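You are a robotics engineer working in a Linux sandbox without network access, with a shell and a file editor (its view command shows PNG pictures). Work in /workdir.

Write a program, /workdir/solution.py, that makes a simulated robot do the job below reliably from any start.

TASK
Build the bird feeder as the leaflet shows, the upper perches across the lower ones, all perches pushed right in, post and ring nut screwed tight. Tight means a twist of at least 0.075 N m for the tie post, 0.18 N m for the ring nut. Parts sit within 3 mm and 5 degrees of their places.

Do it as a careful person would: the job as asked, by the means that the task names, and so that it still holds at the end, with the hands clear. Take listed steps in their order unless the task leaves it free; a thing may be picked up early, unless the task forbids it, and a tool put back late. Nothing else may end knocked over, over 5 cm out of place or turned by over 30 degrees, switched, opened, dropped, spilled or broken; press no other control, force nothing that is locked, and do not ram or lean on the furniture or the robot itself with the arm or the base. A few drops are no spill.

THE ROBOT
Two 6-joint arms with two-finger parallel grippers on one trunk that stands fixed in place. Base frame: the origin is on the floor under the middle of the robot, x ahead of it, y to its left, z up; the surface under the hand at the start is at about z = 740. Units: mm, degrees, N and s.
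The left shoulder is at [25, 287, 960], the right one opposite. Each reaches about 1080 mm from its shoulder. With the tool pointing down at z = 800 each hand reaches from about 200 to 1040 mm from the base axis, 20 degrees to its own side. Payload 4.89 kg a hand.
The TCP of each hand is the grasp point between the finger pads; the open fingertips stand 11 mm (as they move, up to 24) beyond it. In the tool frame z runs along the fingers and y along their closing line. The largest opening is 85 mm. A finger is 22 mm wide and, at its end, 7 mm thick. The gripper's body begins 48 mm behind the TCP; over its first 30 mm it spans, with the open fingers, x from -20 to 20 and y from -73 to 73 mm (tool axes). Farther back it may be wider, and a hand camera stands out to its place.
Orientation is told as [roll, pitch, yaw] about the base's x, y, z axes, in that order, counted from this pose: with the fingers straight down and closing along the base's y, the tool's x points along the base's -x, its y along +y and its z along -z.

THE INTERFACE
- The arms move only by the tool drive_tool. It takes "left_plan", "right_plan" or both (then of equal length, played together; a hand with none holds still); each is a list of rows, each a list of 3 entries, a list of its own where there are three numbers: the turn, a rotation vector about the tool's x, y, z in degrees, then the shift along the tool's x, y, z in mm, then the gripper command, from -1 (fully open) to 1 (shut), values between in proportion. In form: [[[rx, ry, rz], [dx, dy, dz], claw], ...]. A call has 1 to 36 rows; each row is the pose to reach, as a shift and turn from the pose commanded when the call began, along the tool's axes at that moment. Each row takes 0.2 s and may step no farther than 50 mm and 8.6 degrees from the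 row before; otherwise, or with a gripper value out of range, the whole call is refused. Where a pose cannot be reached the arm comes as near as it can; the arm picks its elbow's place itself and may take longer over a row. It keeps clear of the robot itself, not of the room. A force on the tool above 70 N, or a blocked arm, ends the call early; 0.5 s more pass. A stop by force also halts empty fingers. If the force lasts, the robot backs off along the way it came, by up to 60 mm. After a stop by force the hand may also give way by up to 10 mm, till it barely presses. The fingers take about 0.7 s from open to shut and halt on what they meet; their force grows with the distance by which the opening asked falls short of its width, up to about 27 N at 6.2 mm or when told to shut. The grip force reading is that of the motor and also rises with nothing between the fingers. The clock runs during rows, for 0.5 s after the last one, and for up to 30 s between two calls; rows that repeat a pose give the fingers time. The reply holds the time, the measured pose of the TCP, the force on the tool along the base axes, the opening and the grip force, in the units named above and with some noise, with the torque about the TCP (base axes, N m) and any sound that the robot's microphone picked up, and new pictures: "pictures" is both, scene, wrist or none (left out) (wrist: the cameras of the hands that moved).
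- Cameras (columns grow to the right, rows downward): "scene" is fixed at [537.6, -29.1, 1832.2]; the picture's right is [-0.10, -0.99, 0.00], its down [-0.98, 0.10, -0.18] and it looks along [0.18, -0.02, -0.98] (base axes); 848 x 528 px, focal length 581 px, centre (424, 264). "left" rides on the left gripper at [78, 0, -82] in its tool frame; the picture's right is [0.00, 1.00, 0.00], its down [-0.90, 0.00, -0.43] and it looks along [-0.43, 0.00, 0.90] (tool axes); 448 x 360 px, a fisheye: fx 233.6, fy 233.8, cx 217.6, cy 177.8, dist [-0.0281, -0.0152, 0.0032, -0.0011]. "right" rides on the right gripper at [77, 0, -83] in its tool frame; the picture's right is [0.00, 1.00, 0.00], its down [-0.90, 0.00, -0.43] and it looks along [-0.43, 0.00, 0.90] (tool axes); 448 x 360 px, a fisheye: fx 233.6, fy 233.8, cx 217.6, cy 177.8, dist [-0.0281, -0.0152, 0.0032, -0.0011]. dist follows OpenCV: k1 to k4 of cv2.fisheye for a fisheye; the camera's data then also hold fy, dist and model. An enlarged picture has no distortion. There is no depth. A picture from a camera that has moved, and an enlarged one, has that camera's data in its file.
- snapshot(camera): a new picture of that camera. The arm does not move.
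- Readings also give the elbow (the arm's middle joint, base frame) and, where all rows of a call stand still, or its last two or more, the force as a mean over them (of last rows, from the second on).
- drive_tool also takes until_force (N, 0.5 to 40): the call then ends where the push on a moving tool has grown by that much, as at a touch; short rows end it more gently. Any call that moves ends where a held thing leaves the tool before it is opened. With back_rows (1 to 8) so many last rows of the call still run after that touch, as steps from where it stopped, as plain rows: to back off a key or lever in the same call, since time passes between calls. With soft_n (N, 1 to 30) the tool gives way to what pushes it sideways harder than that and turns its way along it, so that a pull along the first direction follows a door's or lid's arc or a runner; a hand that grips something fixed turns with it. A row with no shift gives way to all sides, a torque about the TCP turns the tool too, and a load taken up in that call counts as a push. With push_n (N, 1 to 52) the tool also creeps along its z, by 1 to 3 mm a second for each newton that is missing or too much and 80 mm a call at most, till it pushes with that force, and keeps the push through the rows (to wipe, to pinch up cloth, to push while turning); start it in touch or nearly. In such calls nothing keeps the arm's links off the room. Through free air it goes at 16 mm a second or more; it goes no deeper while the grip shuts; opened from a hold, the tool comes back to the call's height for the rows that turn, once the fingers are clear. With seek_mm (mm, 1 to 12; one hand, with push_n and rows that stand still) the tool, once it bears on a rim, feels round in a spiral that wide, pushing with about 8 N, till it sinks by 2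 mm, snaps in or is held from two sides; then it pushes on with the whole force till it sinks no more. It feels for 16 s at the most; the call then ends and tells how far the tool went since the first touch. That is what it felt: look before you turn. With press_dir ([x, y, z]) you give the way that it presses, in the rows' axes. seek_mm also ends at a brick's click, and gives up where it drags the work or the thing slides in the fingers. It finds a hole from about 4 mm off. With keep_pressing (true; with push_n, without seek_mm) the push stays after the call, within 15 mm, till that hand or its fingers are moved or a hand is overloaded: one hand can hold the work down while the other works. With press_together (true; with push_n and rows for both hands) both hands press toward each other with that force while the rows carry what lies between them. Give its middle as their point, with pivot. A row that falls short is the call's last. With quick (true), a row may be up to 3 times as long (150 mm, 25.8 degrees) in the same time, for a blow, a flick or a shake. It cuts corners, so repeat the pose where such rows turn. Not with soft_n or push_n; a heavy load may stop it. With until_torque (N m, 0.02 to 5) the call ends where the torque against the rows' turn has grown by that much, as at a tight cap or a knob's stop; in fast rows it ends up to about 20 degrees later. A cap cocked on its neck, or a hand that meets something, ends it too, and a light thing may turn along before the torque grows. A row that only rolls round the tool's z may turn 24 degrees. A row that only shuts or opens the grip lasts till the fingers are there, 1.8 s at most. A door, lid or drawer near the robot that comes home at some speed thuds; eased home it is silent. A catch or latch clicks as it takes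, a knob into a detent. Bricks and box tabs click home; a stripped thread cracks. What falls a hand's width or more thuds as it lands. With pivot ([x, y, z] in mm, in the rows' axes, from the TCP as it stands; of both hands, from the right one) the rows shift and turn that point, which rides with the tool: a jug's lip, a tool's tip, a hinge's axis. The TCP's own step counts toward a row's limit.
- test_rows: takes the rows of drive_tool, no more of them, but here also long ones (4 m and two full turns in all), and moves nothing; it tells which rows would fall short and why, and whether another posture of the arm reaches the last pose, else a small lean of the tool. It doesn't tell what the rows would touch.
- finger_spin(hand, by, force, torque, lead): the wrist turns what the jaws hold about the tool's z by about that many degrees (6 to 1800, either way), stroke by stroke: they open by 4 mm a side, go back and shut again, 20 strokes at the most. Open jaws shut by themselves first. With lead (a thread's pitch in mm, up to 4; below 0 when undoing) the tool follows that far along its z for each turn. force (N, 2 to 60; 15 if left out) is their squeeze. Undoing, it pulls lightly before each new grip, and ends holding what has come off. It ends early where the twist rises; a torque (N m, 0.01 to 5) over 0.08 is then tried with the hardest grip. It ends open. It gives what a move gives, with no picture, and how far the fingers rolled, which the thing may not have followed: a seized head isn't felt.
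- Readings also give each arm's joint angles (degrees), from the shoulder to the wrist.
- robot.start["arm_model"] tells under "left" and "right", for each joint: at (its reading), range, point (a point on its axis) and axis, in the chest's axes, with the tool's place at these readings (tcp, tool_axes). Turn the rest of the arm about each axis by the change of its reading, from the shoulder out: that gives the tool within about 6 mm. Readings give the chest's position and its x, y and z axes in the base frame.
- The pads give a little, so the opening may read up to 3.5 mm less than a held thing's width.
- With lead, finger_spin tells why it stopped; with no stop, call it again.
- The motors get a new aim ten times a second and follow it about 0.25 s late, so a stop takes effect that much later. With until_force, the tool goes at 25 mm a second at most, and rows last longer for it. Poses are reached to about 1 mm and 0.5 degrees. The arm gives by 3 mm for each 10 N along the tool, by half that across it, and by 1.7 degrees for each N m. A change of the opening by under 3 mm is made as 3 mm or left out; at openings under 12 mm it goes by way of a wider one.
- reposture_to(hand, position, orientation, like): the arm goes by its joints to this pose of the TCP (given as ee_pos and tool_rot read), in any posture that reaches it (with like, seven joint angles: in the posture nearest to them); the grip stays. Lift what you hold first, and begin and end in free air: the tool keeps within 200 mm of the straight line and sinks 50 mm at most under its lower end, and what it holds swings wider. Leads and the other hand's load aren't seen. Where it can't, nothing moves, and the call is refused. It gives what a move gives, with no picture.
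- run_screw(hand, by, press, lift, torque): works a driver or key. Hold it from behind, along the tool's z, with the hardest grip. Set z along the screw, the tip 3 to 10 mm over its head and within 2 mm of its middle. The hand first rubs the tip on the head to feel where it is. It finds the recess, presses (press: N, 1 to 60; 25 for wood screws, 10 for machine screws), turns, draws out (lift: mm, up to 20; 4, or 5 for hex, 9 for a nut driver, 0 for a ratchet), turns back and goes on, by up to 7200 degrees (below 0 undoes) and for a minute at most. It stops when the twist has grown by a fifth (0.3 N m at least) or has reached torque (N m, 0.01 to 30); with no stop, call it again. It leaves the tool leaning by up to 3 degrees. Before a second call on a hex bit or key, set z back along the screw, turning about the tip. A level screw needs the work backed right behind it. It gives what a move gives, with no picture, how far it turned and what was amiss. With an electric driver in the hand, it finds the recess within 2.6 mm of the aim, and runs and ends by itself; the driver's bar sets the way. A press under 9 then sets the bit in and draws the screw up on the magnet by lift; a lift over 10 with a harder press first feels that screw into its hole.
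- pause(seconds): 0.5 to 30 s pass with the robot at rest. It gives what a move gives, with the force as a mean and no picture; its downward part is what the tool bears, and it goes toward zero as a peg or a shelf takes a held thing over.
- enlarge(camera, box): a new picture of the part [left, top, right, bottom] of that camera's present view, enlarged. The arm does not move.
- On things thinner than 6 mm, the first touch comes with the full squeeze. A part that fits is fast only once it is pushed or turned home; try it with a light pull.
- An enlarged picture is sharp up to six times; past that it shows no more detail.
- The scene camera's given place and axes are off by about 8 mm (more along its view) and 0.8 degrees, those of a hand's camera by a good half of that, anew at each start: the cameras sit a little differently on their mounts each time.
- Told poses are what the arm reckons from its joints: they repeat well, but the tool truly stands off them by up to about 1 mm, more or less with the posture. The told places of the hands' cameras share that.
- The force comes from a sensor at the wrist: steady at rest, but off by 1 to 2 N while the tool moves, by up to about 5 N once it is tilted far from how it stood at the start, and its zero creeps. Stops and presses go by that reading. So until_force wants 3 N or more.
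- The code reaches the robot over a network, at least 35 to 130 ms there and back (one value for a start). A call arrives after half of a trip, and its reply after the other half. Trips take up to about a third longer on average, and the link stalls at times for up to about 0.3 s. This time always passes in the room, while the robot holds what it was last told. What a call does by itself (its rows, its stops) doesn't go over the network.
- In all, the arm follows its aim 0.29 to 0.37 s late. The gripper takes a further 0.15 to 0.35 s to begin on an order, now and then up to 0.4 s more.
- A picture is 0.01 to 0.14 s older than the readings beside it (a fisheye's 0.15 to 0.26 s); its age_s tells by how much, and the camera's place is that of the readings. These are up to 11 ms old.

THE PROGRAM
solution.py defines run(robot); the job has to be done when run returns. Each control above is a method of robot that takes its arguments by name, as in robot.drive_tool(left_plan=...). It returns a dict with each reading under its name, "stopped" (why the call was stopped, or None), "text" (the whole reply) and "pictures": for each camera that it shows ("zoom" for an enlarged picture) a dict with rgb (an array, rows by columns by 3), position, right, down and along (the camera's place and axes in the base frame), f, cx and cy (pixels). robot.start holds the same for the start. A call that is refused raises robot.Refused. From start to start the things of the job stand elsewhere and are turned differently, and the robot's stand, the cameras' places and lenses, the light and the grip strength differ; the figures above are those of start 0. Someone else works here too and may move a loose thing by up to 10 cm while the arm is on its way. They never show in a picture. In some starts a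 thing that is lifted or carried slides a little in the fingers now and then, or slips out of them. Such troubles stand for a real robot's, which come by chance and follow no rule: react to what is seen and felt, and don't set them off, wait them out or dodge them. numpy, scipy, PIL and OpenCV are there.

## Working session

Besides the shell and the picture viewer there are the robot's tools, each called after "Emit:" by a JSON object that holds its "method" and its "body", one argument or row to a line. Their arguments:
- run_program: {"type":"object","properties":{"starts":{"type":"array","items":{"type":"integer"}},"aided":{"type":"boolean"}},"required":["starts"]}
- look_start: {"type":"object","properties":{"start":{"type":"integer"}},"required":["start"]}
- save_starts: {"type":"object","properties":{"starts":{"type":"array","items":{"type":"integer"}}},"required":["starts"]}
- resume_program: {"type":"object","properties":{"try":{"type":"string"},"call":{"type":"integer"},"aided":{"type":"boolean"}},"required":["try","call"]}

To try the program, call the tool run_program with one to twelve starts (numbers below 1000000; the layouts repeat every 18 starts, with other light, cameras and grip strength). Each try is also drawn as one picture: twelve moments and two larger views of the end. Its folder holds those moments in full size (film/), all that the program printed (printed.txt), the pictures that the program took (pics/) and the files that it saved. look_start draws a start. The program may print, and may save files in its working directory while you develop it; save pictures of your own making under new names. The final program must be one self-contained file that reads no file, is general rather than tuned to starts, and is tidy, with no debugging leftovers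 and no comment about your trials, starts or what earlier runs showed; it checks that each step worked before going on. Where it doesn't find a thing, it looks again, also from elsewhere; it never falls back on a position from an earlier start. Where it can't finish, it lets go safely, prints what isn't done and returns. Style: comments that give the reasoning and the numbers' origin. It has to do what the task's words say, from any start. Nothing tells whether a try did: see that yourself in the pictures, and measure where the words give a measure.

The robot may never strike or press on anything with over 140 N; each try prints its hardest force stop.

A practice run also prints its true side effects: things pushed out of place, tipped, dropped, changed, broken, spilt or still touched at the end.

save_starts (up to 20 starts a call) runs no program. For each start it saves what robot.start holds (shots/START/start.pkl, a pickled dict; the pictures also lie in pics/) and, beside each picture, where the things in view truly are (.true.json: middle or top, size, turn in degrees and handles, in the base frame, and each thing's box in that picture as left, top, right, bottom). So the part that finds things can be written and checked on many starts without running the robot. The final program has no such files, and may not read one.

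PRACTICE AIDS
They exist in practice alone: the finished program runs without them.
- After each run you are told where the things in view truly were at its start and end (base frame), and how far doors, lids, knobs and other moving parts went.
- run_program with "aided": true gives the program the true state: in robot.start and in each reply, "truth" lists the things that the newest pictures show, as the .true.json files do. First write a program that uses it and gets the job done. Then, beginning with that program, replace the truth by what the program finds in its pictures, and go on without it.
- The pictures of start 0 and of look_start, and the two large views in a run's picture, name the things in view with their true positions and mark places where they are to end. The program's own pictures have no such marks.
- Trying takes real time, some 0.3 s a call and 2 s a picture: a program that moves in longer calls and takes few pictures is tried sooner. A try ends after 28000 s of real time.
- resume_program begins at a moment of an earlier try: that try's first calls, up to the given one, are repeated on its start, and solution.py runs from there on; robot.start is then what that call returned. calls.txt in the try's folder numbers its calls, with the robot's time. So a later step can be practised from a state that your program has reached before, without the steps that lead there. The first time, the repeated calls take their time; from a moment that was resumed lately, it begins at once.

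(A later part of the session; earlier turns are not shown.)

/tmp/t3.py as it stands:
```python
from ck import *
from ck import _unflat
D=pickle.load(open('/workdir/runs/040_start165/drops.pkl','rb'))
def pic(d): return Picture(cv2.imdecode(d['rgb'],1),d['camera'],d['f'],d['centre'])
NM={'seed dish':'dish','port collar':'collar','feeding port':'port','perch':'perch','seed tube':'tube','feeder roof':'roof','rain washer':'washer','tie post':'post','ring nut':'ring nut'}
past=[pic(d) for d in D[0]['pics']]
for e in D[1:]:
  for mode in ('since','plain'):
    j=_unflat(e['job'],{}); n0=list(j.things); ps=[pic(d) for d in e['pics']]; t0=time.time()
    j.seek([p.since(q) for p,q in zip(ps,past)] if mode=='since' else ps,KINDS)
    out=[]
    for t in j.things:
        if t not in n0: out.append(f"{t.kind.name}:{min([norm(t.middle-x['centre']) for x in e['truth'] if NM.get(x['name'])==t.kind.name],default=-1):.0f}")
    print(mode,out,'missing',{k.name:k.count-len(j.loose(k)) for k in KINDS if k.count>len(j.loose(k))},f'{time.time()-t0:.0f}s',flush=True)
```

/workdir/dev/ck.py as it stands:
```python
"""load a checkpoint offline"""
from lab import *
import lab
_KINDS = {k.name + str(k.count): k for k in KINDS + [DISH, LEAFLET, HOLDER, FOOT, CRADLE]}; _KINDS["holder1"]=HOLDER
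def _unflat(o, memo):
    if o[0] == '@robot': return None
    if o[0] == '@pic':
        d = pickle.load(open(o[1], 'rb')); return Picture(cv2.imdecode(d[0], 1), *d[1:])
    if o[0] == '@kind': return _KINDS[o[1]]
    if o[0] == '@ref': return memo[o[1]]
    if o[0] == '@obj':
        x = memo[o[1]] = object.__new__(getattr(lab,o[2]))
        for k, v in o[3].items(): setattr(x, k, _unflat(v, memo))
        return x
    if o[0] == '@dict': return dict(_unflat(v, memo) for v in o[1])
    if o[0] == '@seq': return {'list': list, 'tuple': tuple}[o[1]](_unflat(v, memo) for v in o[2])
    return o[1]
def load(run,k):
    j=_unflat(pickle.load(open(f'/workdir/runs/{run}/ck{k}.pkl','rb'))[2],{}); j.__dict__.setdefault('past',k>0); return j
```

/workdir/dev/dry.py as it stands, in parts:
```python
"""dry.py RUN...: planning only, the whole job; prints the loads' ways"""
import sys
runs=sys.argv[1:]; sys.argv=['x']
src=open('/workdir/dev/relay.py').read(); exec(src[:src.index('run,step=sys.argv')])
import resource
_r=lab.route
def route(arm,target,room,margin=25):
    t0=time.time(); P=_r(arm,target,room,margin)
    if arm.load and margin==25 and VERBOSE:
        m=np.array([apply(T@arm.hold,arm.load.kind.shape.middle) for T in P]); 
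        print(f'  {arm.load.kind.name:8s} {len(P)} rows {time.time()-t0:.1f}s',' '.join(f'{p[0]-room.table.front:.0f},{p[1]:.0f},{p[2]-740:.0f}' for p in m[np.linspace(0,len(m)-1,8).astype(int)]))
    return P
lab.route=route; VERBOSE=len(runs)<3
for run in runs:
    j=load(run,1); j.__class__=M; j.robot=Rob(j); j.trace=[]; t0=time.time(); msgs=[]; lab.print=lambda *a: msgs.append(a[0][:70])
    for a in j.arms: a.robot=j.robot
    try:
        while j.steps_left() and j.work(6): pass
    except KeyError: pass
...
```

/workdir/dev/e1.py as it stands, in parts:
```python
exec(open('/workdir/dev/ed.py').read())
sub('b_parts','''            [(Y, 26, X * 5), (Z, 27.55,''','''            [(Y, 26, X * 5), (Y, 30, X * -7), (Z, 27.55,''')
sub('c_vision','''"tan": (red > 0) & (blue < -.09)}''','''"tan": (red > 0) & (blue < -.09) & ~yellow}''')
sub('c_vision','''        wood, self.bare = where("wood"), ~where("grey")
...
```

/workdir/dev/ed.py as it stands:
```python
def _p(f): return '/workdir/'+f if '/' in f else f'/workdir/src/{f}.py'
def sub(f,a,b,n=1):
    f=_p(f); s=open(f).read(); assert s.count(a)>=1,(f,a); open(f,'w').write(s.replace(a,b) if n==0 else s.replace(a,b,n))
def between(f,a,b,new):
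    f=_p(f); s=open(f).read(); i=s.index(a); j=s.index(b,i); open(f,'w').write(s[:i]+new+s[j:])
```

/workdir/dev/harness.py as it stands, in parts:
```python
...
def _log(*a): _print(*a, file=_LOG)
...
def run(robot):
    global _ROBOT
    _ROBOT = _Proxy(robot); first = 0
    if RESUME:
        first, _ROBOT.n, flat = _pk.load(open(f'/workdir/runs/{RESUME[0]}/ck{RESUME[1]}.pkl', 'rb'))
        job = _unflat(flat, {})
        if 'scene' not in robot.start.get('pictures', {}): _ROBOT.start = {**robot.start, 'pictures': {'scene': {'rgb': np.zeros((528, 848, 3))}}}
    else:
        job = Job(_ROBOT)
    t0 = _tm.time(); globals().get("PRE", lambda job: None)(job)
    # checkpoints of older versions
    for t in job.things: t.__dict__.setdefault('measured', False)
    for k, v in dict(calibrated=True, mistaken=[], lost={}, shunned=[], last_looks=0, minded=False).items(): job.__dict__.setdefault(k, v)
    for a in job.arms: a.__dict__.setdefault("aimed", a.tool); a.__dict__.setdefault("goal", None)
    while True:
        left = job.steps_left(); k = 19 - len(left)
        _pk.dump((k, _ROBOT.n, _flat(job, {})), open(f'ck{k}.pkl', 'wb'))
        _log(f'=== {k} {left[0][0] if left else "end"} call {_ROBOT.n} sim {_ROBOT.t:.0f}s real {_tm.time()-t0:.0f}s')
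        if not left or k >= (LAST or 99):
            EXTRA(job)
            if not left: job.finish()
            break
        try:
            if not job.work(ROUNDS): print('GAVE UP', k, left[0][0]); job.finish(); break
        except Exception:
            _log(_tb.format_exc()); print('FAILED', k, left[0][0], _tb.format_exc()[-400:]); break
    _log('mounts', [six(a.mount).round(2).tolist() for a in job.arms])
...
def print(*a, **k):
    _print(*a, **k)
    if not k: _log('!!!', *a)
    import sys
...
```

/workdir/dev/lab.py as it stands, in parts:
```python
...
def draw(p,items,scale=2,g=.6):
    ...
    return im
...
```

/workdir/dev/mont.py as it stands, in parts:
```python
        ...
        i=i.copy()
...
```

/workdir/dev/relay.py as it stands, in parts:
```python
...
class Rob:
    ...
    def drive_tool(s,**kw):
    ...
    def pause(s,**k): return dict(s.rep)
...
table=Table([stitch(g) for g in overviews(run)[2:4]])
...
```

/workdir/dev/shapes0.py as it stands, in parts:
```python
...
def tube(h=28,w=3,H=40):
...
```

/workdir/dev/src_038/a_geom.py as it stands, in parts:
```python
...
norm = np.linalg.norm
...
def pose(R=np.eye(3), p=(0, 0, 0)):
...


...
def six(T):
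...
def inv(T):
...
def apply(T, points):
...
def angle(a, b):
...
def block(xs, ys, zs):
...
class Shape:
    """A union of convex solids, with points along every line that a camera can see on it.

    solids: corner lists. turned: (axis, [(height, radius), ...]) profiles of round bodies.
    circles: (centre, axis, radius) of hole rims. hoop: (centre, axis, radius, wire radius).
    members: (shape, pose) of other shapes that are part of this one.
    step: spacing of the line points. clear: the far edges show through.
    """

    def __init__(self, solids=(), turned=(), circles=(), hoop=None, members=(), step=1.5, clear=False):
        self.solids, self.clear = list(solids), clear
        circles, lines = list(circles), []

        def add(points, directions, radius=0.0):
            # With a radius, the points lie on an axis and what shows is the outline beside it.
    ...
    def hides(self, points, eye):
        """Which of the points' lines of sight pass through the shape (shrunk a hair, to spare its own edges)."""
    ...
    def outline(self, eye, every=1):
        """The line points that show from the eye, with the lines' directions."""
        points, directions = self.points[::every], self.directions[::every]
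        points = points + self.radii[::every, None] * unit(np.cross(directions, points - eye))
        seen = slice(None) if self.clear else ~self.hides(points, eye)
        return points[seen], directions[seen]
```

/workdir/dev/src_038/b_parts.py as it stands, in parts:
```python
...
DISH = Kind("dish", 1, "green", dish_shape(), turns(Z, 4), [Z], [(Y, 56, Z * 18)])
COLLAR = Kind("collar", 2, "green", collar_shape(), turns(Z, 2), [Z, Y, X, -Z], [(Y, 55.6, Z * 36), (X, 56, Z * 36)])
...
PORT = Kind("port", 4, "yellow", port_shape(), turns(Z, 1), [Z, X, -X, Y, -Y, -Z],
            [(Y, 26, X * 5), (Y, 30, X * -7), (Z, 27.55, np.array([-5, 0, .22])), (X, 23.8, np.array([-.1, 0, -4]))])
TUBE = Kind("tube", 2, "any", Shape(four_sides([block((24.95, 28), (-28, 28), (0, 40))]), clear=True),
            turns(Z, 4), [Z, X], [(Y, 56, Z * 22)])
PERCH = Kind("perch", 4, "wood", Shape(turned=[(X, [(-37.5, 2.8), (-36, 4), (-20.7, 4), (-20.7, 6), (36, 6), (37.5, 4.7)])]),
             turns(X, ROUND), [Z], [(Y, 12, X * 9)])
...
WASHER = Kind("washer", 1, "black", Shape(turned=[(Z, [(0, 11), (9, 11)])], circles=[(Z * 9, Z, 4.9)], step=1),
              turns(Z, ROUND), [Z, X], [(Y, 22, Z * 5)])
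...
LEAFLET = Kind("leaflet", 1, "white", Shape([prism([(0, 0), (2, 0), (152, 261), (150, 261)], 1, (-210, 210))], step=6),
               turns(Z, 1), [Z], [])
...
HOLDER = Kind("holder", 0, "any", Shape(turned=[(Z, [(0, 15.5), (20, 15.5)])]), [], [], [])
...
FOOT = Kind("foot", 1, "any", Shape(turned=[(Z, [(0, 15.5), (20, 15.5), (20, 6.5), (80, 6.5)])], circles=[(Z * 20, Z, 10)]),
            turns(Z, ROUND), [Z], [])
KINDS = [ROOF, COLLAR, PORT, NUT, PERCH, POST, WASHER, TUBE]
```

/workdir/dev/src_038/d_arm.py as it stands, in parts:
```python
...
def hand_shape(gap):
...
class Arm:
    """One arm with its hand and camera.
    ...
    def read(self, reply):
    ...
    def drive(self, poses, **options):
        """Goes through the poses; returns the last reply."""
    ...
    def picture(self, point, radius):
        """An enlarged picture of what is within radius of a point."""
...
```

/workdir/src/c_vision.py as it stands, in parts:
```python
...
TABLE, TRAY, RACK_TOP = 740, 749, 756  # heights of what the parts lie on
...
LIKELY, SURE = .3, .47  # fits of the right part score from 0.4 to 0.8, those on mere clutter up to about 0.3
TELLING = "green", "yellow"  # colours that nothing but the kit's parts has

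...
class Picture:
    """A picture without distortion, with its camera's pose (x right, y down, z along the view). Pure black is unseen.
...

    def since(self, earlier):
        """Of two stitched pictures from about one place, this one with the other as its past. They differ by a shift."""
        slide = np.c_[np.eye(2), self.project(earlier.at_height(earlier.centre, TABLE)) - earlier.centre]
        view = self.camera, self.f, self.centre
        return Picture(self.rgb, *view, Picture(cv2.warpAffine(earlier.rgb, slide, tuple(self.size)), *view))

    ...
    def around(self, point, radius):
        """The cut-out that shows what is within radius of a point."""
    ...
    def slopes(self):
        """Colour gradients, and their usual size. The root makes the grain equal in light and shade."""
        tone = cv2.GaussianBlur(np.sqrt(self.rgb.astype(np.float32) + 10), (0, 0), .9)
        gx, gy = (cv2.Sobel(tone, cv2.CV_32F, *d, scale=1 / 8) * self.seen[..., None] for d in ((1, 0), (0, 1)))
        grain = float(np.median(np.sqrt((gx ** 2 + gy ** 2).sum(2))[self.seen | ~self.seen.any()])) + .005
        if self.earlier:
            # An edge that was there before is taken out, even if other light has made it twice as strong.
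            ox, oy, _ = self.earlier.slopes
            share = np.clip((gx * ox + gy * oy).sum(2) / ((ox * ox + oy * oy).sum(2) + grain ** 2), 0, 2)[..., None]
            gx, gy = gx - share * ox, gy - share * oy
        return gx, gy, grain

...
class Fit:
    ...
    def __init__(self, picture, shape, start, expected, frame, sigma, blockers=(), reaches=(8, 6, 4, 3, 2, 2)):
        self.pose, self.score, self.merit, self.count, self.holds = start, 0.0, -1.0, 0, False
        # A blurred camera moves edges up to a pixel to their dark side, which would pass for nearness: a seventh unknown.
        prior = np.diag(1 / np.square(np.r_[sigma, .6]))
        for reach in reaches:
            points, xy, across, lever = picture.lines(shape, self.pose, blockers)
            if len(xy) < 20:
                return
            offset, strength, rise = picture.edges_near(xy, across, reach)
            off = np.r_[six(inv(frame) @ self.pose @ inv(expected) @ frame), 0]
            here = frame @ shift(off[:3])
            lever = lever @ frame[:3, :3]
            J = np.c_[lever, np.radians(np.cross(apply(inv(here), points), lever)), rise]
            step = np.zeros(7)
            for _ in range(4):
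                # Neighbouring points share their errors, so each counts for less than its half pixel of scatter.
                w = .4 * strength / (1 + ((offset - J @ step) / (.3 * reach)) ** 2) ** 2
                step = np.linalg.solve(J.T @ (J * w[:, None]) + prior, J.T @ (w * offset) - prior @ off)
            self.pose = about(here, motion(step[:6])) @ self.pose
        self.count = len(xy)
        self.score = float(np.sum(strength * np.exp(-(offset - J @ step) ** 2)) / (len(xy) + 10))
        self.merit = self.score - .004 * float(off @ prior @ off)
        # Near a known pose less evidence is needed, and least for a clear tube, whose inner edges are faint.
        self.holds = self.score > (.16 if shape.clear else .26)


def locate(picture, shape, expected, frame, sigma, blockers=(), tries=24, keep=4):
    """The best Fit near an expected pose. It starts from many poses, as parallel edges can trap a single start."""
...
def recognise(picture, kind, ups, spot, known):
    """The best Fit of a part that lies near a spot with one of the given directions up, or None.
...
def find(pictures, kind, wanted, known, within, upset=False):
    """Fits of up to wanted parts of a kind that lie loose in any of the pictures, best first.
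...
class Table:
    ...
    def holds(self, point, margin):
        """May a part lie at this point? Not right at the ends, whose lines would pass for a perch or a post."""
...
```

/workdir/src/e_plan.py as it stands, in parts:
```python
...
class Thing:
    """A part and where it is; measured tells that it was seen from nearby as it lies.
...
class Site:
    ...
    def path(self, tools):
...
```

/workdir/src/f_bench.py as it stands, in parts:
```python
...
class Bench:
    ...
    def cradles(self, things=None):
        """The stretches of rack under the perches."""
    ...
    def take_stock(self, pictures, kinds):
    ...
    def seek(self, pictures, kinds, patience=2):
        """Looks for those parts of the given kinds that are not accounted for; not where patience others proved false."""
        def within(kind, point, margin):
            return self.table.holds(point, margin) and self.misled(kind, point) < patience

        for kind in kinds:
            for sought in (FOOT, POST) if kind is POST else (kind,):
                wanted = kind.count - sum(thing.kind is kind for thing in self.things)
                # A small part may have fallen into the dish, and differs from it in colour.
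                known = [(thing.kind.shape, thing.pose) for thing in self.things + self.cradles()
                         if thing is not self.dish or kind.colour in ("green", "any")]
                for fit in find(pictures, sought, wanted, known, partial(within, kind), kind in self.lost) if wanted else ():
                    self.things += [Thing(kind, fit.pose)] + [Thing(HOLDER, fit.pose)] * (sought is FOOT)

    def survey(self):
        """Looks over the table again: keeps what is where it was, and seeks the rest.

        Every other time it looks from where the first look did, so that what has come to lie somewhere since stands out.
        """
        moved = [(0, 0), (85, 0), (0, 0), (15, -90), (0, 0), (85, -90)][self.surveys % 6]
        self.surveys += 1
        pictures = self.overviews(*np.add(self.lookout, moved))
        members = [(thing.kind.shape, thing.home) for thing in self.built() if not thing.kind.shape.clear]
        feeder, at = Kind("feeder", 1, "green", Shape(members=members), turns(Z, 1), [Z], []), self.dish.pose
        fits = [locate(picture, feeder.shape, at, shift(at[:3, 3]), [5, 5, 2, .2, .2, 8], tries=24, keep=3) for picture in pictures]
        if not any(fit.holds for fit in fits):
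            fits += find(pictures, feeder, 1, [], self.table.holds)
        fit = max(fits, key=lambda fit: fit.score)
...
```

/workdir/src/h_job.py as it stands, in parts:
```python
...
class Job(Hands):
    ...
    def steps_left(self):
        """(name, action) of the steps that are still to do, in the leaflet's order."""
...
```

View /workdir/pics/m.png

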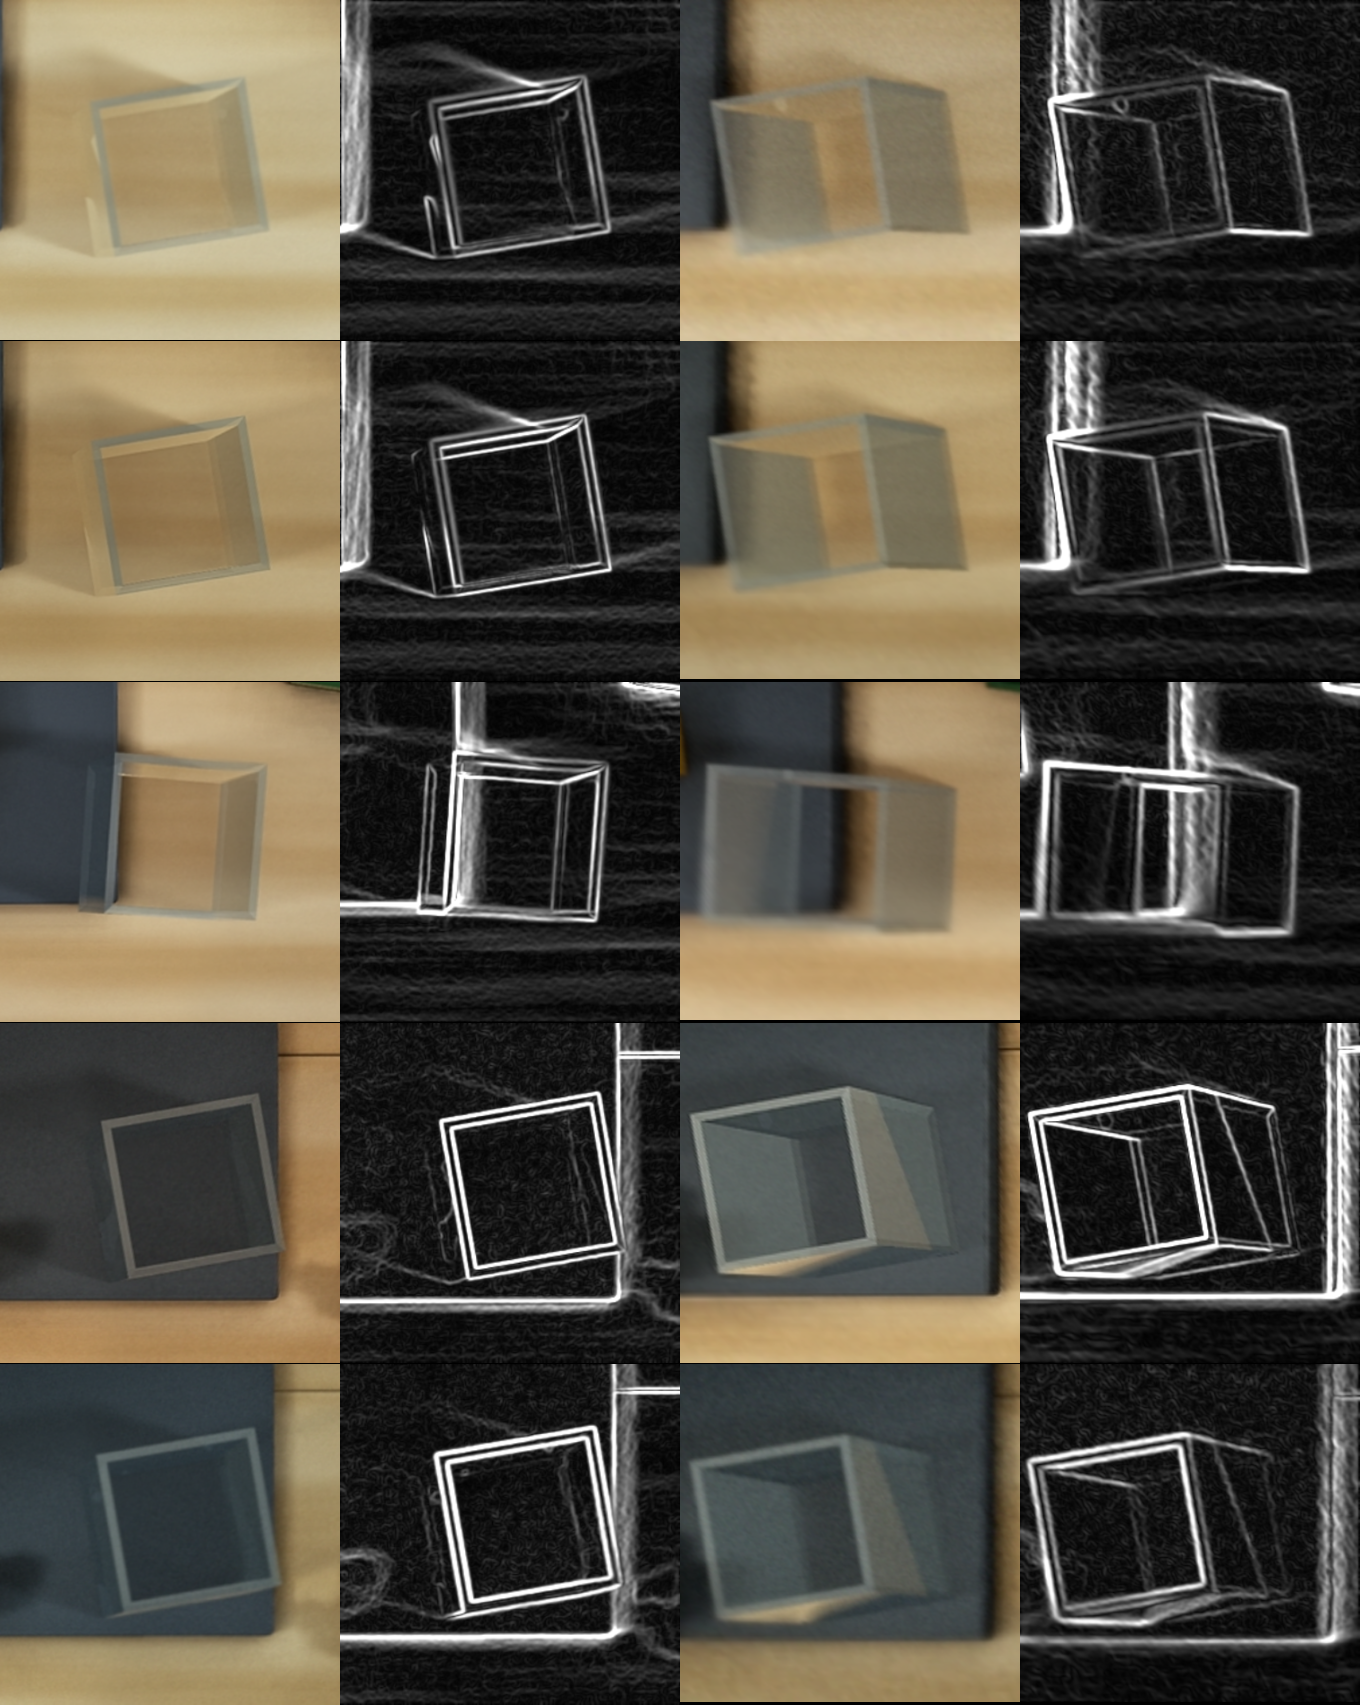

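```bash
cd /workdir; cat > /tmp/e9.py <<'EOF'
exec(open('/workdir/dev/ed.py').read())
sub('c_vision','''        gx, gy = (cv2.Sobel(tone''','''        tone += VIVID * (tone - tone.mean(2, keepdims=True))
        gx, gy = (cv2.Sobel(tone''')
sub('c_vision','TELLING = ','VIVID = 0\nTELLING = ')
EOF
python3 /tmp/e9.py; cd dev; cat > /tmp/t5.py <<'EOF'
from ck import *
import lab
for n in (165,111,123,169,115,116,167,170):
    out,dish=pickle.load(open(f'/workdir/data/ov/{n}.pkl','rb'))
    T=json.load(open(f'/workdir/shots/{n%18}/pics/000_scene.true.json'))['things']
    for k in (0,1.5,3):
        lab.VIVID=k; ps=[Picture(cv2.imdecode(d[0],1),*d[1:]) for d in out]; res=[]
        for name,kind in (('seed tube',TUBE),('rain washer',WASHER),('perch',PERCH),('port collar',COLLAR),('feeding port',PORT)):
            r=[]
            for t in [t for t in T if t['name']==name][:2]:
                spot=np.array(t['centre']); p=ps[int(spot[1]<0)]
                f=recognise(p,kind,[Z],spot,[(DISH.shape,dish)]); r.append(f and round(float(f.merit),2))
            res.append(f'{kind.name} {r}')
        print(n,k,*res,flush=True)
EOF
time python3 -c "exec(open('/tmp/t5.py').read())"
```

```text
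165 0 tube [0.53, 0.31] washer [0.54] perch [0.64, 0.64] collar [0.58, 0.63] port [0.66, 0.68]
165 1.5 tube [0.47, 0.34] washer [0.51] perch [0.64, 0.65] collar [0.58, 0.64] port [0.59, 0.68]
165 3 tube [0.44, 0.36] washer [0.48] perch [0.58, 0.5] collar [0.55, 0.6] port [0.52, 0.63]
111 0 tube [0.58, 0.38] washer [0.59] perch [0.64, 0.63] collar [0.66, 0.65] port [0.74, 0.7]
111 1.5 tube [0.54, 0.42] washer [0.56] perch [0.67, 0.68] collar [0.65, 0.65] port [0.73, 0.71]
111 3 tube [0.5, 0.43] washer [0.54] perch [0.63, 0.66] collar [0.62, 0.63] port [0.71, 0.71]
123 0 tube [0.61, 0.4] washer [0.6] perch [0.62, 0.61] collar [0.66, 0.65] port [0.76, 0.58]
123 1.5 tube [0.57, 0.45] washer [0.58] perch [0.65, 0.64] collar [0.63, 0.66] port [0.75, 0.55]
123 3 tube [0.54, 0.44] washer [0.55] perch [0.5, 0.62] collar [0.59, 0.64] port [0.71, 0.51]
169 0 tube [0.54, 0.48] washer [0.56] perch [0.69, 0.67] collar [0.53, 0.56] port [0.66, 0.58]
169 1.5 tube [0.49, 0.43] washer [0.52] perch [0.68, 0.67] collar [0.51, 0.54] port [0.64, 0.56]
169 3 tube [0.43, 0.4] washer [0.48] perch [0.68, 0.67] collar [0.49, 0.52] port [0.61, 0.51]
115 0 tube [0.5, 0.41] washer [0.34] perch [0.56, 0.51] collar [0.46, 0.47] port [0.65, 0.6]
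115 1.5 tube [0.45, 0.38] washer [0.3] perch [0.57, 0.54] collar [0.45, 0.44] port [0.62, 0.49]
115 3 tube [0.41, 0.35] washer [0.27] perch [0.46, 0.37] collar [0.43, 0.41] port [0.53, 0.29]
116 0 tube [0.37, 0.6] washer [0.55] perch [0.67, 0.66] collar [0.49, 0.54] port [0.55, 0.54]
116 1.5 tube [0.37, 0.57] washer [0.52] perch [0.67, 0.68] collar [0.49, 0.55] port [0.52, 0.49]
116 3 tube [0.36, 0.54] washer [0.5] perch [0.63, 0.66] collar [0.48, 0.53] port [0.45, 0.46]
167 0 tube [0.48, 0.43] washer [0.59] perch [0.71, 0.7] collar [0.56, 0.58] port [0.56, 0.65]
167 1.5 tube [0.46, 0.42] washer [0.57] perch [0.71, 0.71] collar [0.56, 0.57] port [0.54, 0.6]
167 3 tube [0.43, 0.4] washer [0.54] perch [0.68, 0.69] collar [0.54, 0.55] port [0.52, 0.54]
170 0 tube [0.4, 0.63] washer [0.52] perch [0.65, 0.64] collar [0.55, 0.6] port [0.63, 0.57]
170 1.5 tube [0.41, 0.58] washer [0.49] perch [0.65, 0.66] collar [0.55, 0.61] port [0.55, 0.52]
170 3 tube [0.39, 0.56] washer [0.46] perch [0.55, 0.64] collar [0.55, 0.6] port [0.5, 0.5]
real	0m50.937s
user	0m50.992s
sys	0m0.136s
```

```bash
cd /workdir; cat > /tmp/e9.py <<'EOF'
exec(open('/workdir/dev/ed.py').read())
sub('c_vision','''        tone += VIVID * (tone - tone.mean(2, keepdims=True))
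''','')
sub('c_vision','VIVID = 0\n','')
EOF
python3 /tmp/e9.py; cd dev; cat > tb.py <<'EOF'
from ck import *
import lab, copy
_r=lab.recognise; log=[]
def recognise(picture,kind,ups,spot,known):
    f=_r(picture,kind,ups,spot,known); log.append(f); return f
lab.recognise=recognise
OP=copy.copy(TUBE); OP.shape=copy.copy(TUBE.shape); OP.shape.clear=False
for n in eval(sys.argv[1]):
    out,dish=pickle.load(open(f'/workdir/data/ov/{n}.pkl','rb')); ps=[Picture(cv2.imdecode(d[0],1),*d[1:]) for d in out]
    T=[np.array(t['centre']) for t in json.load(open(f'/workdir/shots/{n%18}/pics/000_scene.true.json'))['things'] if t['name']=='seed tube']
    j=object.__new__(Job); j.arms=(); j.dish=Thing(DISH,dish); j.dish.home=np.eye(4); j.lost={}; j.mistaken=[]
    lab.SURE=.3; j.take_stock(ps,KINDS[:-1]); lab.SURE=.47
    known=[(t.kind.shape,t.pose) for t in j.things+j.cradles()]
    floor=(Shape([block((j.table.front-150,j.table.front+6),(-800,800),(TABLE-2,TABLE))],step=200),np.eye(4))
    for nm,K,kn in (('clear',TUBE,known),('floor',TUBE,known+[floor]),('opaque',OP,known+[floor])):
        log.clear(); t0=time.time(); find(ps,K,3,kn,j.table.holds); tr=[[],[]]; fa=[]
        for k,f in enumerate(log):
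            if not f: continue
            m=apply(f.pose,K.shape.middle); d=[norm((m-c)[:2]) for c in T]
            if min(d)<8: tr[int(np.argmin(d))].append(f'{f.merit:.2f}#{k}')
            elif j.table.holds(m,10) and min(d)>40: fa.append((round(float(f.merit),2),m[:2].round().tolist()))
        print(n,nm,*[' '.join(t)+' |' for t in tr],sorted(fa)[-2:],f'{time.time()-t0:.0f}s',flush=True)
EOF
export OMP_NUM_THREADS=1; (python3 tb.py "[165,111,123,170]" > /tmp/fl0.txt 2>&1 &) ; python3 tb.py "[169,115,116,167]" > /tmp/fl1.txt 2>&1; sleep 15; cat /tmp/fl0.txt /tmp/fl1.txt
```

```text
165 clear 0.53#3 | 0.24#16 | [(0.28, [581.0, -308.0]), (0.29, [580.0, 55.0])] 11s
165 floor 0.53#1 | 0.24#3 0.31#9 | [(0.2, [664.0, 413.0]), (0.22, [664.0, 216.0])] 5s
165 opaque 0.64#0 | 0.32#3 0.40#5 | [(0.24, [664.0, 415.0]), (0.24, [671.0, -349.0])] 6s
111 clear 0.58#0 | 0.30#12 | [(0.28, [583.0, -393.0]), (0.29, [582.0, -393.0])] 11s
111 floor 0.58#0 | 0.30#3 0.38#5 | [(0.19, [664.0, 216.0]), (0.19, [759.0, 256.0])] 5s
111 opaque 0.69#0 | 0.39#3 0.49#5 | [(0.26, [667.0, 414.0]), (0.26, [667.0, 416.0])] 7s
123 clear 0.60#0 | 0.41#3 0.23#4 0.40#6 0.23#9 | [(0.29, [584.0, -22.0]), (0.3, [578.0, -306.0])] 9s
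123 floor 0.60#0 | 0.41#2 0.23#3 0.40#4 0.23#5 0.23#20 | [(0.2, [753.0, 162.0]), (0.22, [668.0, 217.0])] 6s
123 opaque 0.71#0 | 0.36#2 0.48#3 | [(0.27, [663.0, -335.0]), (0.29, [669.0, 416.0])] 8s
170 clear 0.40#2 0.40#6 | 0.63#0 | [(0.2, [583.0, -32.0]), (0.29, [582.0, -52.0])] 9s
170 floor 0.40#2 0.40#5 0.40#12 | 0.63#0 | [(0.2, [659.0, -415.0]), (0.21, [1025.0, 228.0])] 7s
170 opaque 0.51#2 | 0.75#0 | [(0.24, [661.0, 126.0]), (0.31, [1035.0, 227.0])] 6s
169 clear 0.54#1 | 0.48#13 | [(0.34, [632.0, -346.0]), (0.35, [632.0, -352.0])] 9s
169 floor 0.54#0 | 0.48#5 | [(0.2, [686.0, -246.0]), (0.21, [686.0, -242.0])] 5s
169 opaque 0.68#0 | 0.60#3 | [(0.26, [686.0, -244.0]), (0.28, [689.0, -245.0])] 6s
115 clear 0.50#0 | 0.38#7 0.41#14 | [(0.3, [630.0, -412.0]), (0.3, [631.0, -348.0])] 9s
115 floor 0.50#0 | 0.38#3 0.41#5 0.34#12 | [(0.18, [683.0, -244.0]), (0.2, [764.0, 241.0])] 6s
115 opaque 0.64#0 | 0.54#2 | [(0.24, [1129.0, 222.0]), (0.25, [1096.0, 224.0])] 5s
116 clear 0.42#2 0.36#7 | 0.60#0 | [(0.27, [580.0, -39.0]), (0.29, [579.0, 406.0])] 10s
116 floor 0.42#2 0.36#6 0.42#11 | 0.60#0 | [(0.2, [622.0, 244.0]), (0.23, [648.0, 297.0])] 7s
116 opaque 0.55#2 | 0.63#0 | [(0.24, [669.0, -215.0]), (0.32, [1026.0, 227.0])] 7s
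167 clear 0.48#0 | 0.38#2 0.35#12 | [(0.28, [581.0, -143.0]), (0.29, [581.0, -326.0])] 10s
167 floor 0.48#0 | 0.38#2 0.35#3 0.38#14 | [(0.18, [665.0, 136.0]), (0.19, [664.0, 163.0])] 7s
167 opaque 0.62#0 | 0.50#2 | [(0.24, [660.0, -176.0]), (0.24, [664.0, 165.0])] 5s
```

```bash
cd /workdir; ls runs/*/fits/*tube.pkl 2>/dev/null | cut -d/ -f2 | uniq -c; grep -h "fit tube" runs/03[78]*/log.txt | awk '{print $4}' | sort -n | awk '{a[NR]=$1} END{print NR, a[1],a[int(NR*.05)],a[int(NR*.25)],a[int(NR/2)],a[NR]}'; grep -h "fit tube" runs/038_start160/log.txt | cut -c1-150 | head -24
```

```text
      1 015_start0
     12 016_start0
     19 018_start36
     11 018_start37
      5 018_start38
     19 018_start45
      1 021_start54
     10 021_start56
     24 021_start57
     13 021_start63
      6 021_start64
     13 021_start70
269 0.02 0.16 0.28 0.37 0.68
  #187 fit tube 0.67 n668 at [765.2 406.8 769. ] moved [-0.1  0.4 -0.4 -0.1  0.   0. ] vs truth [ 0.2 -1.2 -0. ] 0.1s
  #187 fit tube 0.57 n614 at [689.8 246.5 770.2] moved [-0.2 -0.1  0.5 -0.4  0.6  0. ] vs truth [-0.2 -1.5  1.2] 0.1s
  #192 fit tube 0.39 n399 at [764.8 407.5 768.6] moved [-0.3  0.8 -0.4  0.  -0.2 -1.1] vs truth [-0.2 -0.5 -0.4] 0.1s
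  #340 fit tube 0.54 n668 at [764.5 406.7 769. ] moved [-0.4 -0.9  0.4  0.   0.2  1.2] vs truth [-0.5 -1.3 -0. ] 0.1s
  #340 fit tube 0.53 n668 at [764.5 406.7 769. ] moved [ 0.1 -0.  -0.   0.   0.  -0. ] vs truth [-0.5 -1.3 -0. ] 0.1s
  #347 fit tube 0.32 n564 at [ 689.9   13.7 1024.3] moved [-0.2 -1.1 -0.  -0.2 -0.8 -0. ] vs truth [-0.1 -1.3  0.3] 0.1s
  #347 fit tube 0.32 n564 at [ 689.9   13.6 1024.3] moved [-0.2 -1.1 -0.  -0.2 -0.9  0. ] vs truth [-0.1 -1.4  0.3] 0.1s
  #353 fit tube 0.22 n521 at [691.1  12.3 844.9] moved [ 1.7 -1.2  1.6 -0.  -1.6 -0.2] vs truth [-0.9 -1.7 -0.1] 0.2s
  #353 fit tube 0.21 n511 at [691.9  12.4 844.1] moved [ 1.8  0.1  2.9 -0.9  0.8 -0.5] vs truth [-0.1 -1.6 -0.9] 0.1s
  #360 fit tube 0.42 n559 at [690.4  11.8 833.9] moved [ 0.5 -0.6 -0.  -0.1  0.2 -0. ] vs truth [-0.6 -1.2 -0.1] 0.2s
  #360 fit tube 0.42 n559 at [690.4  11.8 833.9] moved [ 0.5 -0.6 -0.  -0.1  0.2 -0. ] vs truth [-0.6 -1.2 -0.1] 0.2s
  #360 fit tube 0.41 n519 at [690.5  11.8 833.9] moved [ 0.5 -0.6 -0.1 -0.1  0.2 -0. ] vs truth [-0.5 -1.2 -0.1] 0.2s
  #396 fit tube 0.53 n605 at [690.5 246.4 769.1] moved [ 0.7 -0.1 -1.1  0.1 -1.  -0.1] vs truth [ 0.5 -1.6  0.1] 0.2s
  #402 fit tube 0.55 n668 at [690.3 246.1 769.2] moved [-0.2 -0.3  0.1 -0.1  0.3 -0. ] vs truth [ 0.3 -1.9  0.2] 0.1s
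  #476 fit tube 0.58 n614 at [689.9 246.4 769.9] moved [-0.4  0.3  0.8  0.1  0.3  0. ] vs truth [-0.1 -1.6  0.9] 0.1s
  #573 fit tube 0.53 n668 at [689.8 246.4 768.8] moved [-0.1 -0.1 -1.1 -0.1 -0.1  0. ] vs truth [-0.2 -1.6 -0.2] 0.1s
  #573 fit tube 0.53 n668 at [689.7 246.4 768.8] moved [ 0.5  0.  -0.2  0.   0.  -0. ] vs truth [-0.3 -1.6 -0.2] 0.1s
  #579 fit tube 0.30 n562 at [ 691.8   10.4 1024.7] moved [-0.1 -0.3 -0.2 -0.1 -0.8  0. ] vs truth [-0.2 -1.6 -0.3] 0.1s
  #579 fit tube 0.30 n562 at [ 691.7   10.4 1024.7] moved [-0.1 -0.3 -0.3 -0.1 -0.9  0. ] vs truth [-0.3 -1.6 -0.3] 0.1s
  #585 fit tube 0.29 n531 at [694.    9.5 930.5] moved [-0.2 -0.5 -0.  -0.1 -0.7  0.1] vs truth [ 0.  -1.5 -0.5] 0.1s
  #585 fit tube 0.29 n531 at [694.    9.5 930.5] moved [-0.1 -0.2  0.2 -0.   0.1  0.1] vs truth [ 0.  -1.5 -0.5] 0.1s
  #590 fit tube 0.27 n536 at [692.3  10.7 932.6] moved [-0.2 -0.7 -0.2 -0.  -0.2  0.1] vs truth [-0.7 -1.3 -0.4] 0.1s
  #590 fit tube 0.28 n534 at [692.3  10.8 932.8] moved [-0.1 -0.1 -0.4 -0.1 -0.1 -0.1] vs truth [-0.7 -1.2 -0.2] 0.1s
  #597 fit tube 0.36 n580 at [689.6  10.8 921.7] moved [-1.3  0.1  0.3  0.1 -0.  -0.2] vs truth [-0.4 -1.2 -0.3] 0.2s
```

```bash
cd /workdir/dev; cat > /tmp/t6.py <<'EOF'
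from ck import *
import copy
SH={k.name:k.shape for k in KINDS+[DISH,FOOT,LEAFLET,HOLDER]}
OP=copy.copy(TUBE.shape); OP.clear=False
rows=[]
for run in sorted({f.split('/')[3] for f in glob.glob('/workdir/runs/02*/fits/*tube.pkl')+glob.glob('/workdir/runs/018*/fits/*tube.pkl')}):
    log=open(f'/workdir/runs/{run}/log.txt').read()
    for f in sorted(glob.glob(f'/workdir/runs/{run}/fits/*tube.pkl')):
        d=pickle.load(open(f,'rb')); n=int(os.path.basename(f)[:4]); p=Picture(d['rgb'],d['camera'],d['f'],d['centre'])
        m=re.findall(rf'#{n} fit tube .*? at \[(.*?)\].*vs truth \[(.*?)\]',log)
        if not m: continue
        tr=np.array(m[-1][0].split(),float)-np.array(m[-1][1].split(),float)
        bl=[(SH[s] if isinstance(s,str) else hand_shape(s),T) for s,T in d['blockers'] if s in SH or (not isinstance(s,str) and 0<=s<=86)]
        r=[]
        for sh in (TUBE.shape,OP):
            fit=locate(p,sh,d['expected'],d['frame'],d['sigma'],bl,16,3); r+=[fit.score,*(apply(fit.pose,sh.middle)-tr),angle(fit.pose[:3,2],Z)]
        rows.append([tr[2]]+r)
R=np.array(rows); print(len(R))
for nm,sel in (('loose',R[:,0]<790),('high',R[:,0]>1000),('mid',(R[:,0]>=790)&(R[:,0]<=1000))):
    A=R[sel]; print(nm,len(A))
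    for o,k in (('clear',1),('opaque',6)): print('  ',o,'score',np.percentile(A[:,k],[0,10,50]),'rms',np.sqrt((A[:,k+1:k+5]**2).mean(0)),'max',np.abs(A[:,k+1:k+5]).max(0))
EOF
python3 -c "exec(open('/tmp/t6.py').read())"
```

```text
121
loose 73
   clear score [0.1  0.35 0.53] rms [1.76 1.54 1.38 3.31] max [ 6.81  4.19  3.54 15.09]
   opaque score [0.16 0.49 0.7 ] rms [1.98 1.49 1.31 3.26] max [10.48  2.8   2.13 13.2 ]
high 23
   clear score [0.16 0.2  0.23] rms [1.68 0.71 0.56 0.6 ] max [3.68 1.4  1.85 2.27]
   opaque score [0.29 0.38 0.42] rms [1.21 0.63 0.45 0.39] max [2.5  1.41 1.02 0.62]
mid 25
   clear score [0.22 0.24 0.32] rms [1.37 0.93 0.37 0.3 ] max [2.85 1.61 0.78 0.67]
   opaque score [0.4  0.4  0.46] rms [1.4  0.92 0.37 0.32] max [2.9  1.63 0.79 0.63]
```

```bash
cd /workdir; cat > /tmp/e10.py <<'EOF'
exec(open('/workdir/dev/ed.py').read())
sub('a_geom','''        seen = slice(None) if self.clear else ~self.hides(points, eye)
''','''        seen = ~self.hides(points, eye)
''')
sub('a_geom','clear: the far edges show through.','clear: it does not hide other things.')
sub('c_vision','''        # Near a known pose less evidence is needed, and least for a clear tube, whose inner edges are faint.
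        self.holds = self.score > (.16 if shape.clear else .26)''','''        self.holds = self.score > LIKELY - .04  # near a known pose less evidence is needed''')
sub('c_vision','''    def since(self, earlier):''','''    def beyond(self, x):
        """The picture with all that lies before a line across the table marked as unseen."""
        a, b, c = np.cross(Y, [x, 0, TABLE] - self.eye) @ self.camera[:3, :3]
        u, v = (np.arange(n) - middle for n, middle in zip(self.size, self.centre))
        return Picture(self.rgb * (a * u + b * v[:, None] + c * self.f < 0)[..., None], self.camera, self.f, self.centre, self.earlier)

    def since(self, earlier):''')
sub('f_bench','''        for kind in kinds:
            for sought''','''        # The table's edge and the floor's tiles would pass for parts.
        pictures = [picture.beyond(self.table.front + 4) for picture in pictures]
        for kind in kinds:
            for sought''')
EOF
python3 /tmp/e10.py; cd dev; export OMP_NUM_THREADS=1; (python3 fl.py 0 2 > /tmp/fl0.txt 2>&1 &) ; python3 fl.py 1 2 > /tmp/fl1.txt 2>&1; sleep 60; cat /tmp/fl0.txt /tmp/fl1.txt | sed 's/perch \[[^]]*\]//'
```

```text
110 2 washer [[0.53, 0.99]] tube [0.65, 0.6]  [] [] 12s
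113 5 washer [[0.55, 1.0]] tube [0.62, 0.47]  [] [] 9s
115 7 washer [[0.34, 0.99]] tube [0.64, 0.55]  [] [] 70s
118 10 washer [[0.59, 1.0]] tube [0.78, 0.63]  [] [] 13s
120 12 washer [[0.65, 0.99]] tube [0.77, 0.65]  [] [] 10s
122 14 washer [[0.61, 1.0]] tube [0.7, 0.69]  ['port@[778.0, 219.0] off 16'] [] 27s
124 16 washer [[0.51, 1.0]] tube [0.7, 0.64]  [] [] 12s
150 6 washer [[0.64, 0.99]] tube [0.67, 0.63]  [] [] 10s
111 3 washer [[0.59, 0.99]] tube [0.69, 0.5]  [] [] 20s
114 6 washer [[0.61, 1.0]] tube [0.68, 0.61]  [] [] 10s
116 8 washer [[0.55, 0.99]] tube [0.63, 0.55]  [] [] 15s
119 11 washer [[0.52, 1.0]] tube [0.74, 0.65]  ['port@[701.0, 87.0] off 6', 'tube@[766.0, 215.0] off 5'] [] 12s
121 13 washer [[0.43, 1.0]] tube [0.72, 0.7]  [] [] 12s
123 15 washer [[0.6, 0.99]] tube [0.71, 0.48]  ['tube@[662.0, 170.0] off 4'] [] 10s
140 14 washer [[0.64, 1.0]] tube [0.67, 0.66]  [] [] 12s
160 16 washer [[0.51, 0.99]] tube [0.78, 0.68]  [] [] 12s
163 1 washer [] tube [0.74, 0.66]  ['washer@[859.0, -352.0] off 999'] ['washer'] 11s
165 3 washer [[0.54, 0.99]] tube [0.64, 0.41]  [] [] 16s
167 5 washer [[0.59, 0.99]] tube [0.62, 0.51]  [] [] 10s
169 7 washer [[0.56, 1.0]] tube [0.68, 0.6]  [] [] 12s
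```

```bash
cd /workdir/dev; tail -n 5 /tmp/fl0.txt | sed 's/perch \[[^]]*\]//'; W=110 ../lg 038_start163 0 0 | grep -n "recognised\|p\[" | tail -32 | cut -c1-100 | grep -v "port\|perch\|collar"; cat > /tmp/t5.py <<'EOF'
from ck import *
out,dish=pickle.load(open(f'/workdir/data/ov/163.pkl','rb')); ps=[Picture(cv2.imdecode(d[0],1),*d[1:]) for d in out]
cv2.imwrite('/workdir/pics/m.png',draw(ps[1].around(np.array([859,-352,754.]),130),[],1,.8))
EOF
python3 -c "exec(open('/tmp/t5.py').read())"
```

```text
122 14 washer [[0.61, 1.0]] tube [0.7, 0.69]  ['port@[778.0, 219.0] off 16'] [] 27s
124 16 washer [[0.51, 1.0]] tube [0.7, 0.64]  [] [] 12s
150 6 washer [[0.64, 0.99]] tube [0.67, 0.63]  [] [] 10s
161 17 washer [[0.42, 1.0]] tube [0.68, 0.56]  [] [] 51s
164 2 washer [[0.61, 0.99]] tube [0.69, 0.66]  [] [] 10s
13: #40 29s l 18 p[836.7 77.1 919.5] r[0. 15. 100.] F[0.4 0.4 -0.1] g85.1
15: #42 32s l 10 p[806.1 -25.2 884.2] r[-21. -19. 107.] F[-0.2 0.3 -1.5] g85.1
17: #44 39s l 27 p[349. 398.7 980.1] r[0. 0. 0.] F[0.6 0.7 0.3] g85.1
18: #45 44s r 23 p[806.3 -27.4 880.6] r[-21. -19. 107.] F[1. 0.7 -1.6] g85.1
20: #47 48s r 11 p[742.2 32.7 883.8] r[-21. -18. 57.] F[1.7 -0.2 0.3] g85.1
22: #49 51s r 12 p[798.1 73.4 914.3] r[-0. -0. -0.] F[0. -0.3 0.1] g85.1
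24: #51 56s r 16 p[769.7 149. 883.6] r[21. -18. -82.] F[1.2 -1.8 2.6] g85.1
26: #53 59s r 10 p[838.1 68.8 919.8] r[-0. 15. -100.] F[0.6 1.3 -1.6] g85.1
28: #55 65s r 26 p[350.6 -400.6 978.9] r[0. -0. 0.] F[0. 0.1 0.2] g85.1
29: #56 69s l 17 p[757.7 240.3 1149.9] r[0. -8. 0.] F[0.2 0.8 -0.4] g85.1
30: #72 75s l 17 p[351.3 400.7 979.9] r[-0. -0. -0.] F[0.1 0.6 -0.3] g85.1
31: #73 79s r 17 p[756.9 -239.7 1147.8] r[0. -8. -0.] F[0.3 -0.5 0.1] g85.1
32: recognised roof 0.66 at [993.4 -261.2 765.5] up [-0.1 0.2 1. ]
39: recognised ring nut 0.54 at [690. -347.3 754.7] up [0.9 -0.4 0. ]
44: recognised foot 0.59 at [820.5 -329. 789.2] up [0. -0. 1.]
45: recognised tube 0.65 at [786. 219.1 768.8] up [0. -0. 1.]
46: recognised tube 0.57 at [753. 338.6 768.4] up [0. -0. 1.]
47: #89 96s r 17 p[350.8 -400.7 979. ] r[-0. -0. 0.] F[-0.1 0. 0.5] g85.1
48: #90 102s l 23 p[844. 150.3 1148.2] r[0. -8. 0.] F[0.6 0.5 0. ] g85.1
49: #106 109s l 23 p[351.1 401.7 979.1] r[-0. -0. -0.] F[0.8 0.7 0.2] g85.1
50: #107 114s r 23 p[842.5 -150.4 1147.7] r[0. -8. -0.] F[0.3 -0.2 0.3] g85.1
69: recognised washer 0.58 at [860.3 -354.7 750.5] up [-0. -0. 1.]
```

View /workdir/pics/m.png

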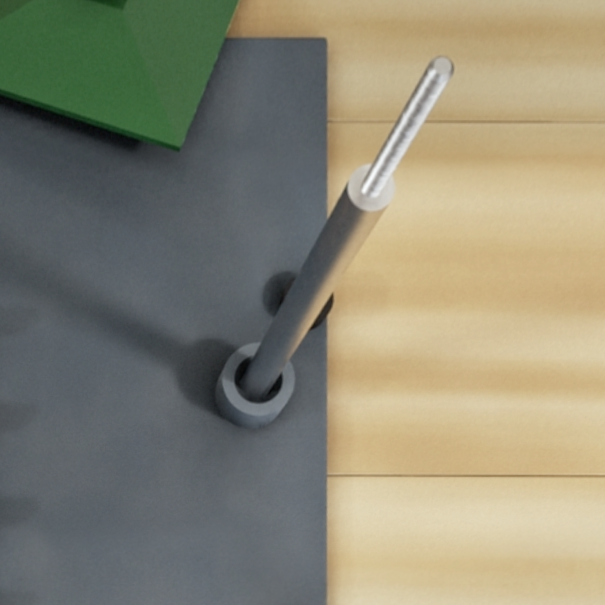

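```bash
cd /workdir; sed -i 's/\[(0, 0), (85, 0), (0, 0), (15, -90), (0, 0), (85, -90)\]/[(0, 0), (85, -90), (0, 0), (85, 0), (0, 0), (15, -90)]/' src/f_bench.py; cat > dev/x_inject.py <<'EOF'
# test aid: lets go of the load in mid-air now and then, and makes it look like a slip
_follow = Arm.follow
_INJ = dict(rng=np.random.default_rng(int(_os.getcwd().split('start')[-1])), seen=set(), job=None)
_ODDS = {'post': .35, 'collar': .15, 'port': .1, 'perch': .25, 'tube': .45, 'roof': .3, 'washer': .3, 'ring nut': .3}
def PRE(job): _INJ['job'] = job
def _slipping(self, poses):
    job, rng = _INJ['job'], _INJ['rng']
    key = job.steps_left() and job.steps_left()[0][0]
    if self.load and self.goal is not None and key not in _INJ['seen'] and len(poses) > 6:
        _INJ['seen'].add(key)
        if rng.random() < _ODDS[self.load.kind.name]:
            k = int(rng.integers(1, min(len(poses) - 3, 28))); rows = [six(inv(self.tool) @ T) for T in poses[:k + 4]]
            rows = list(itertools.takewhile(lambda row: norm(row[3:]) < 170, rows)); g = float(np.clip(1 - 2 * (self.gap + 10) / 85, -1, 1))
            self.read(_ROBOT.drive_tool(**{self.name + '_plan': [[r[3:].tolist(), r[:3].tolist(), 1. if i < k else g] for i, r in enumerate(rows)]}))
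            print('INJECTED', key, 'at', (self.tool @ self.hold)[:3, 3].round(), 'front', job.table.front)
            _ROBOT.pause(seconds=1); self.drive([self.tool]); _log('   still held')
    return _follow(self, poses)
Arm.follow = _slipping
EOF
sed -i "s/for k, v in dict(calibrated=True, /for k, v in dict(/" dev/harness.py; cd dev; python3 -c "exec(open('/tmp/t3.py').read())"; python3 dry.py 038_start160 038_start161 038_start163 037_start110; cd ..; python3 build.py dev extra=dev/x_inject.py; cp -r src dev/src_041
```

```text
since ['ring nut:-1', 'perch:9', 'washer:3', 'tube:2'] missing {} 24s
plain ['ring nut:-1', 'perch:9', 'washer:3', 'tube:1'] missing {} 24s
since ['ring nut:-1', 'perch:0', 'perch:19', 'perch:5', 'washer:3', 'tube:3', 'tube:8'] missing {} 19s
plain ['ring nut:-1', 'perch:0', 'perch:5', 'perch:13', 'washer:3', 'tube:3', 'tube:9'] missing {} 20s
since ['roof:3', 'collar:1', 'port:2', 'ring nut:-1', 'perch:12', 'post:4', 'washer:3', 'tube:1', 'tube:11'] missing {'perch': 2} 52s
plain ['roof:2', 'collar:1', 'port:2', 'ring nut:-1', 'perch:12', 'washer:3', 'tube:1', 'tube:11'] missing {'perch': 2, 'post': 1} 48s
038_start160 left [] ['l[0,0,1]@[804,352]'] [] 58s 155 MB
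038_start161 left [] ['l[0,0,1]@[684,112]', 'l[0,0,1]@[709,76]', 'l[1,0,0]@[708,75]'] [] 57s 177 MB
038_start163 left [] [] [] 43s 177 MB
037_start110 left [] [] [] 43s 177 MB
```

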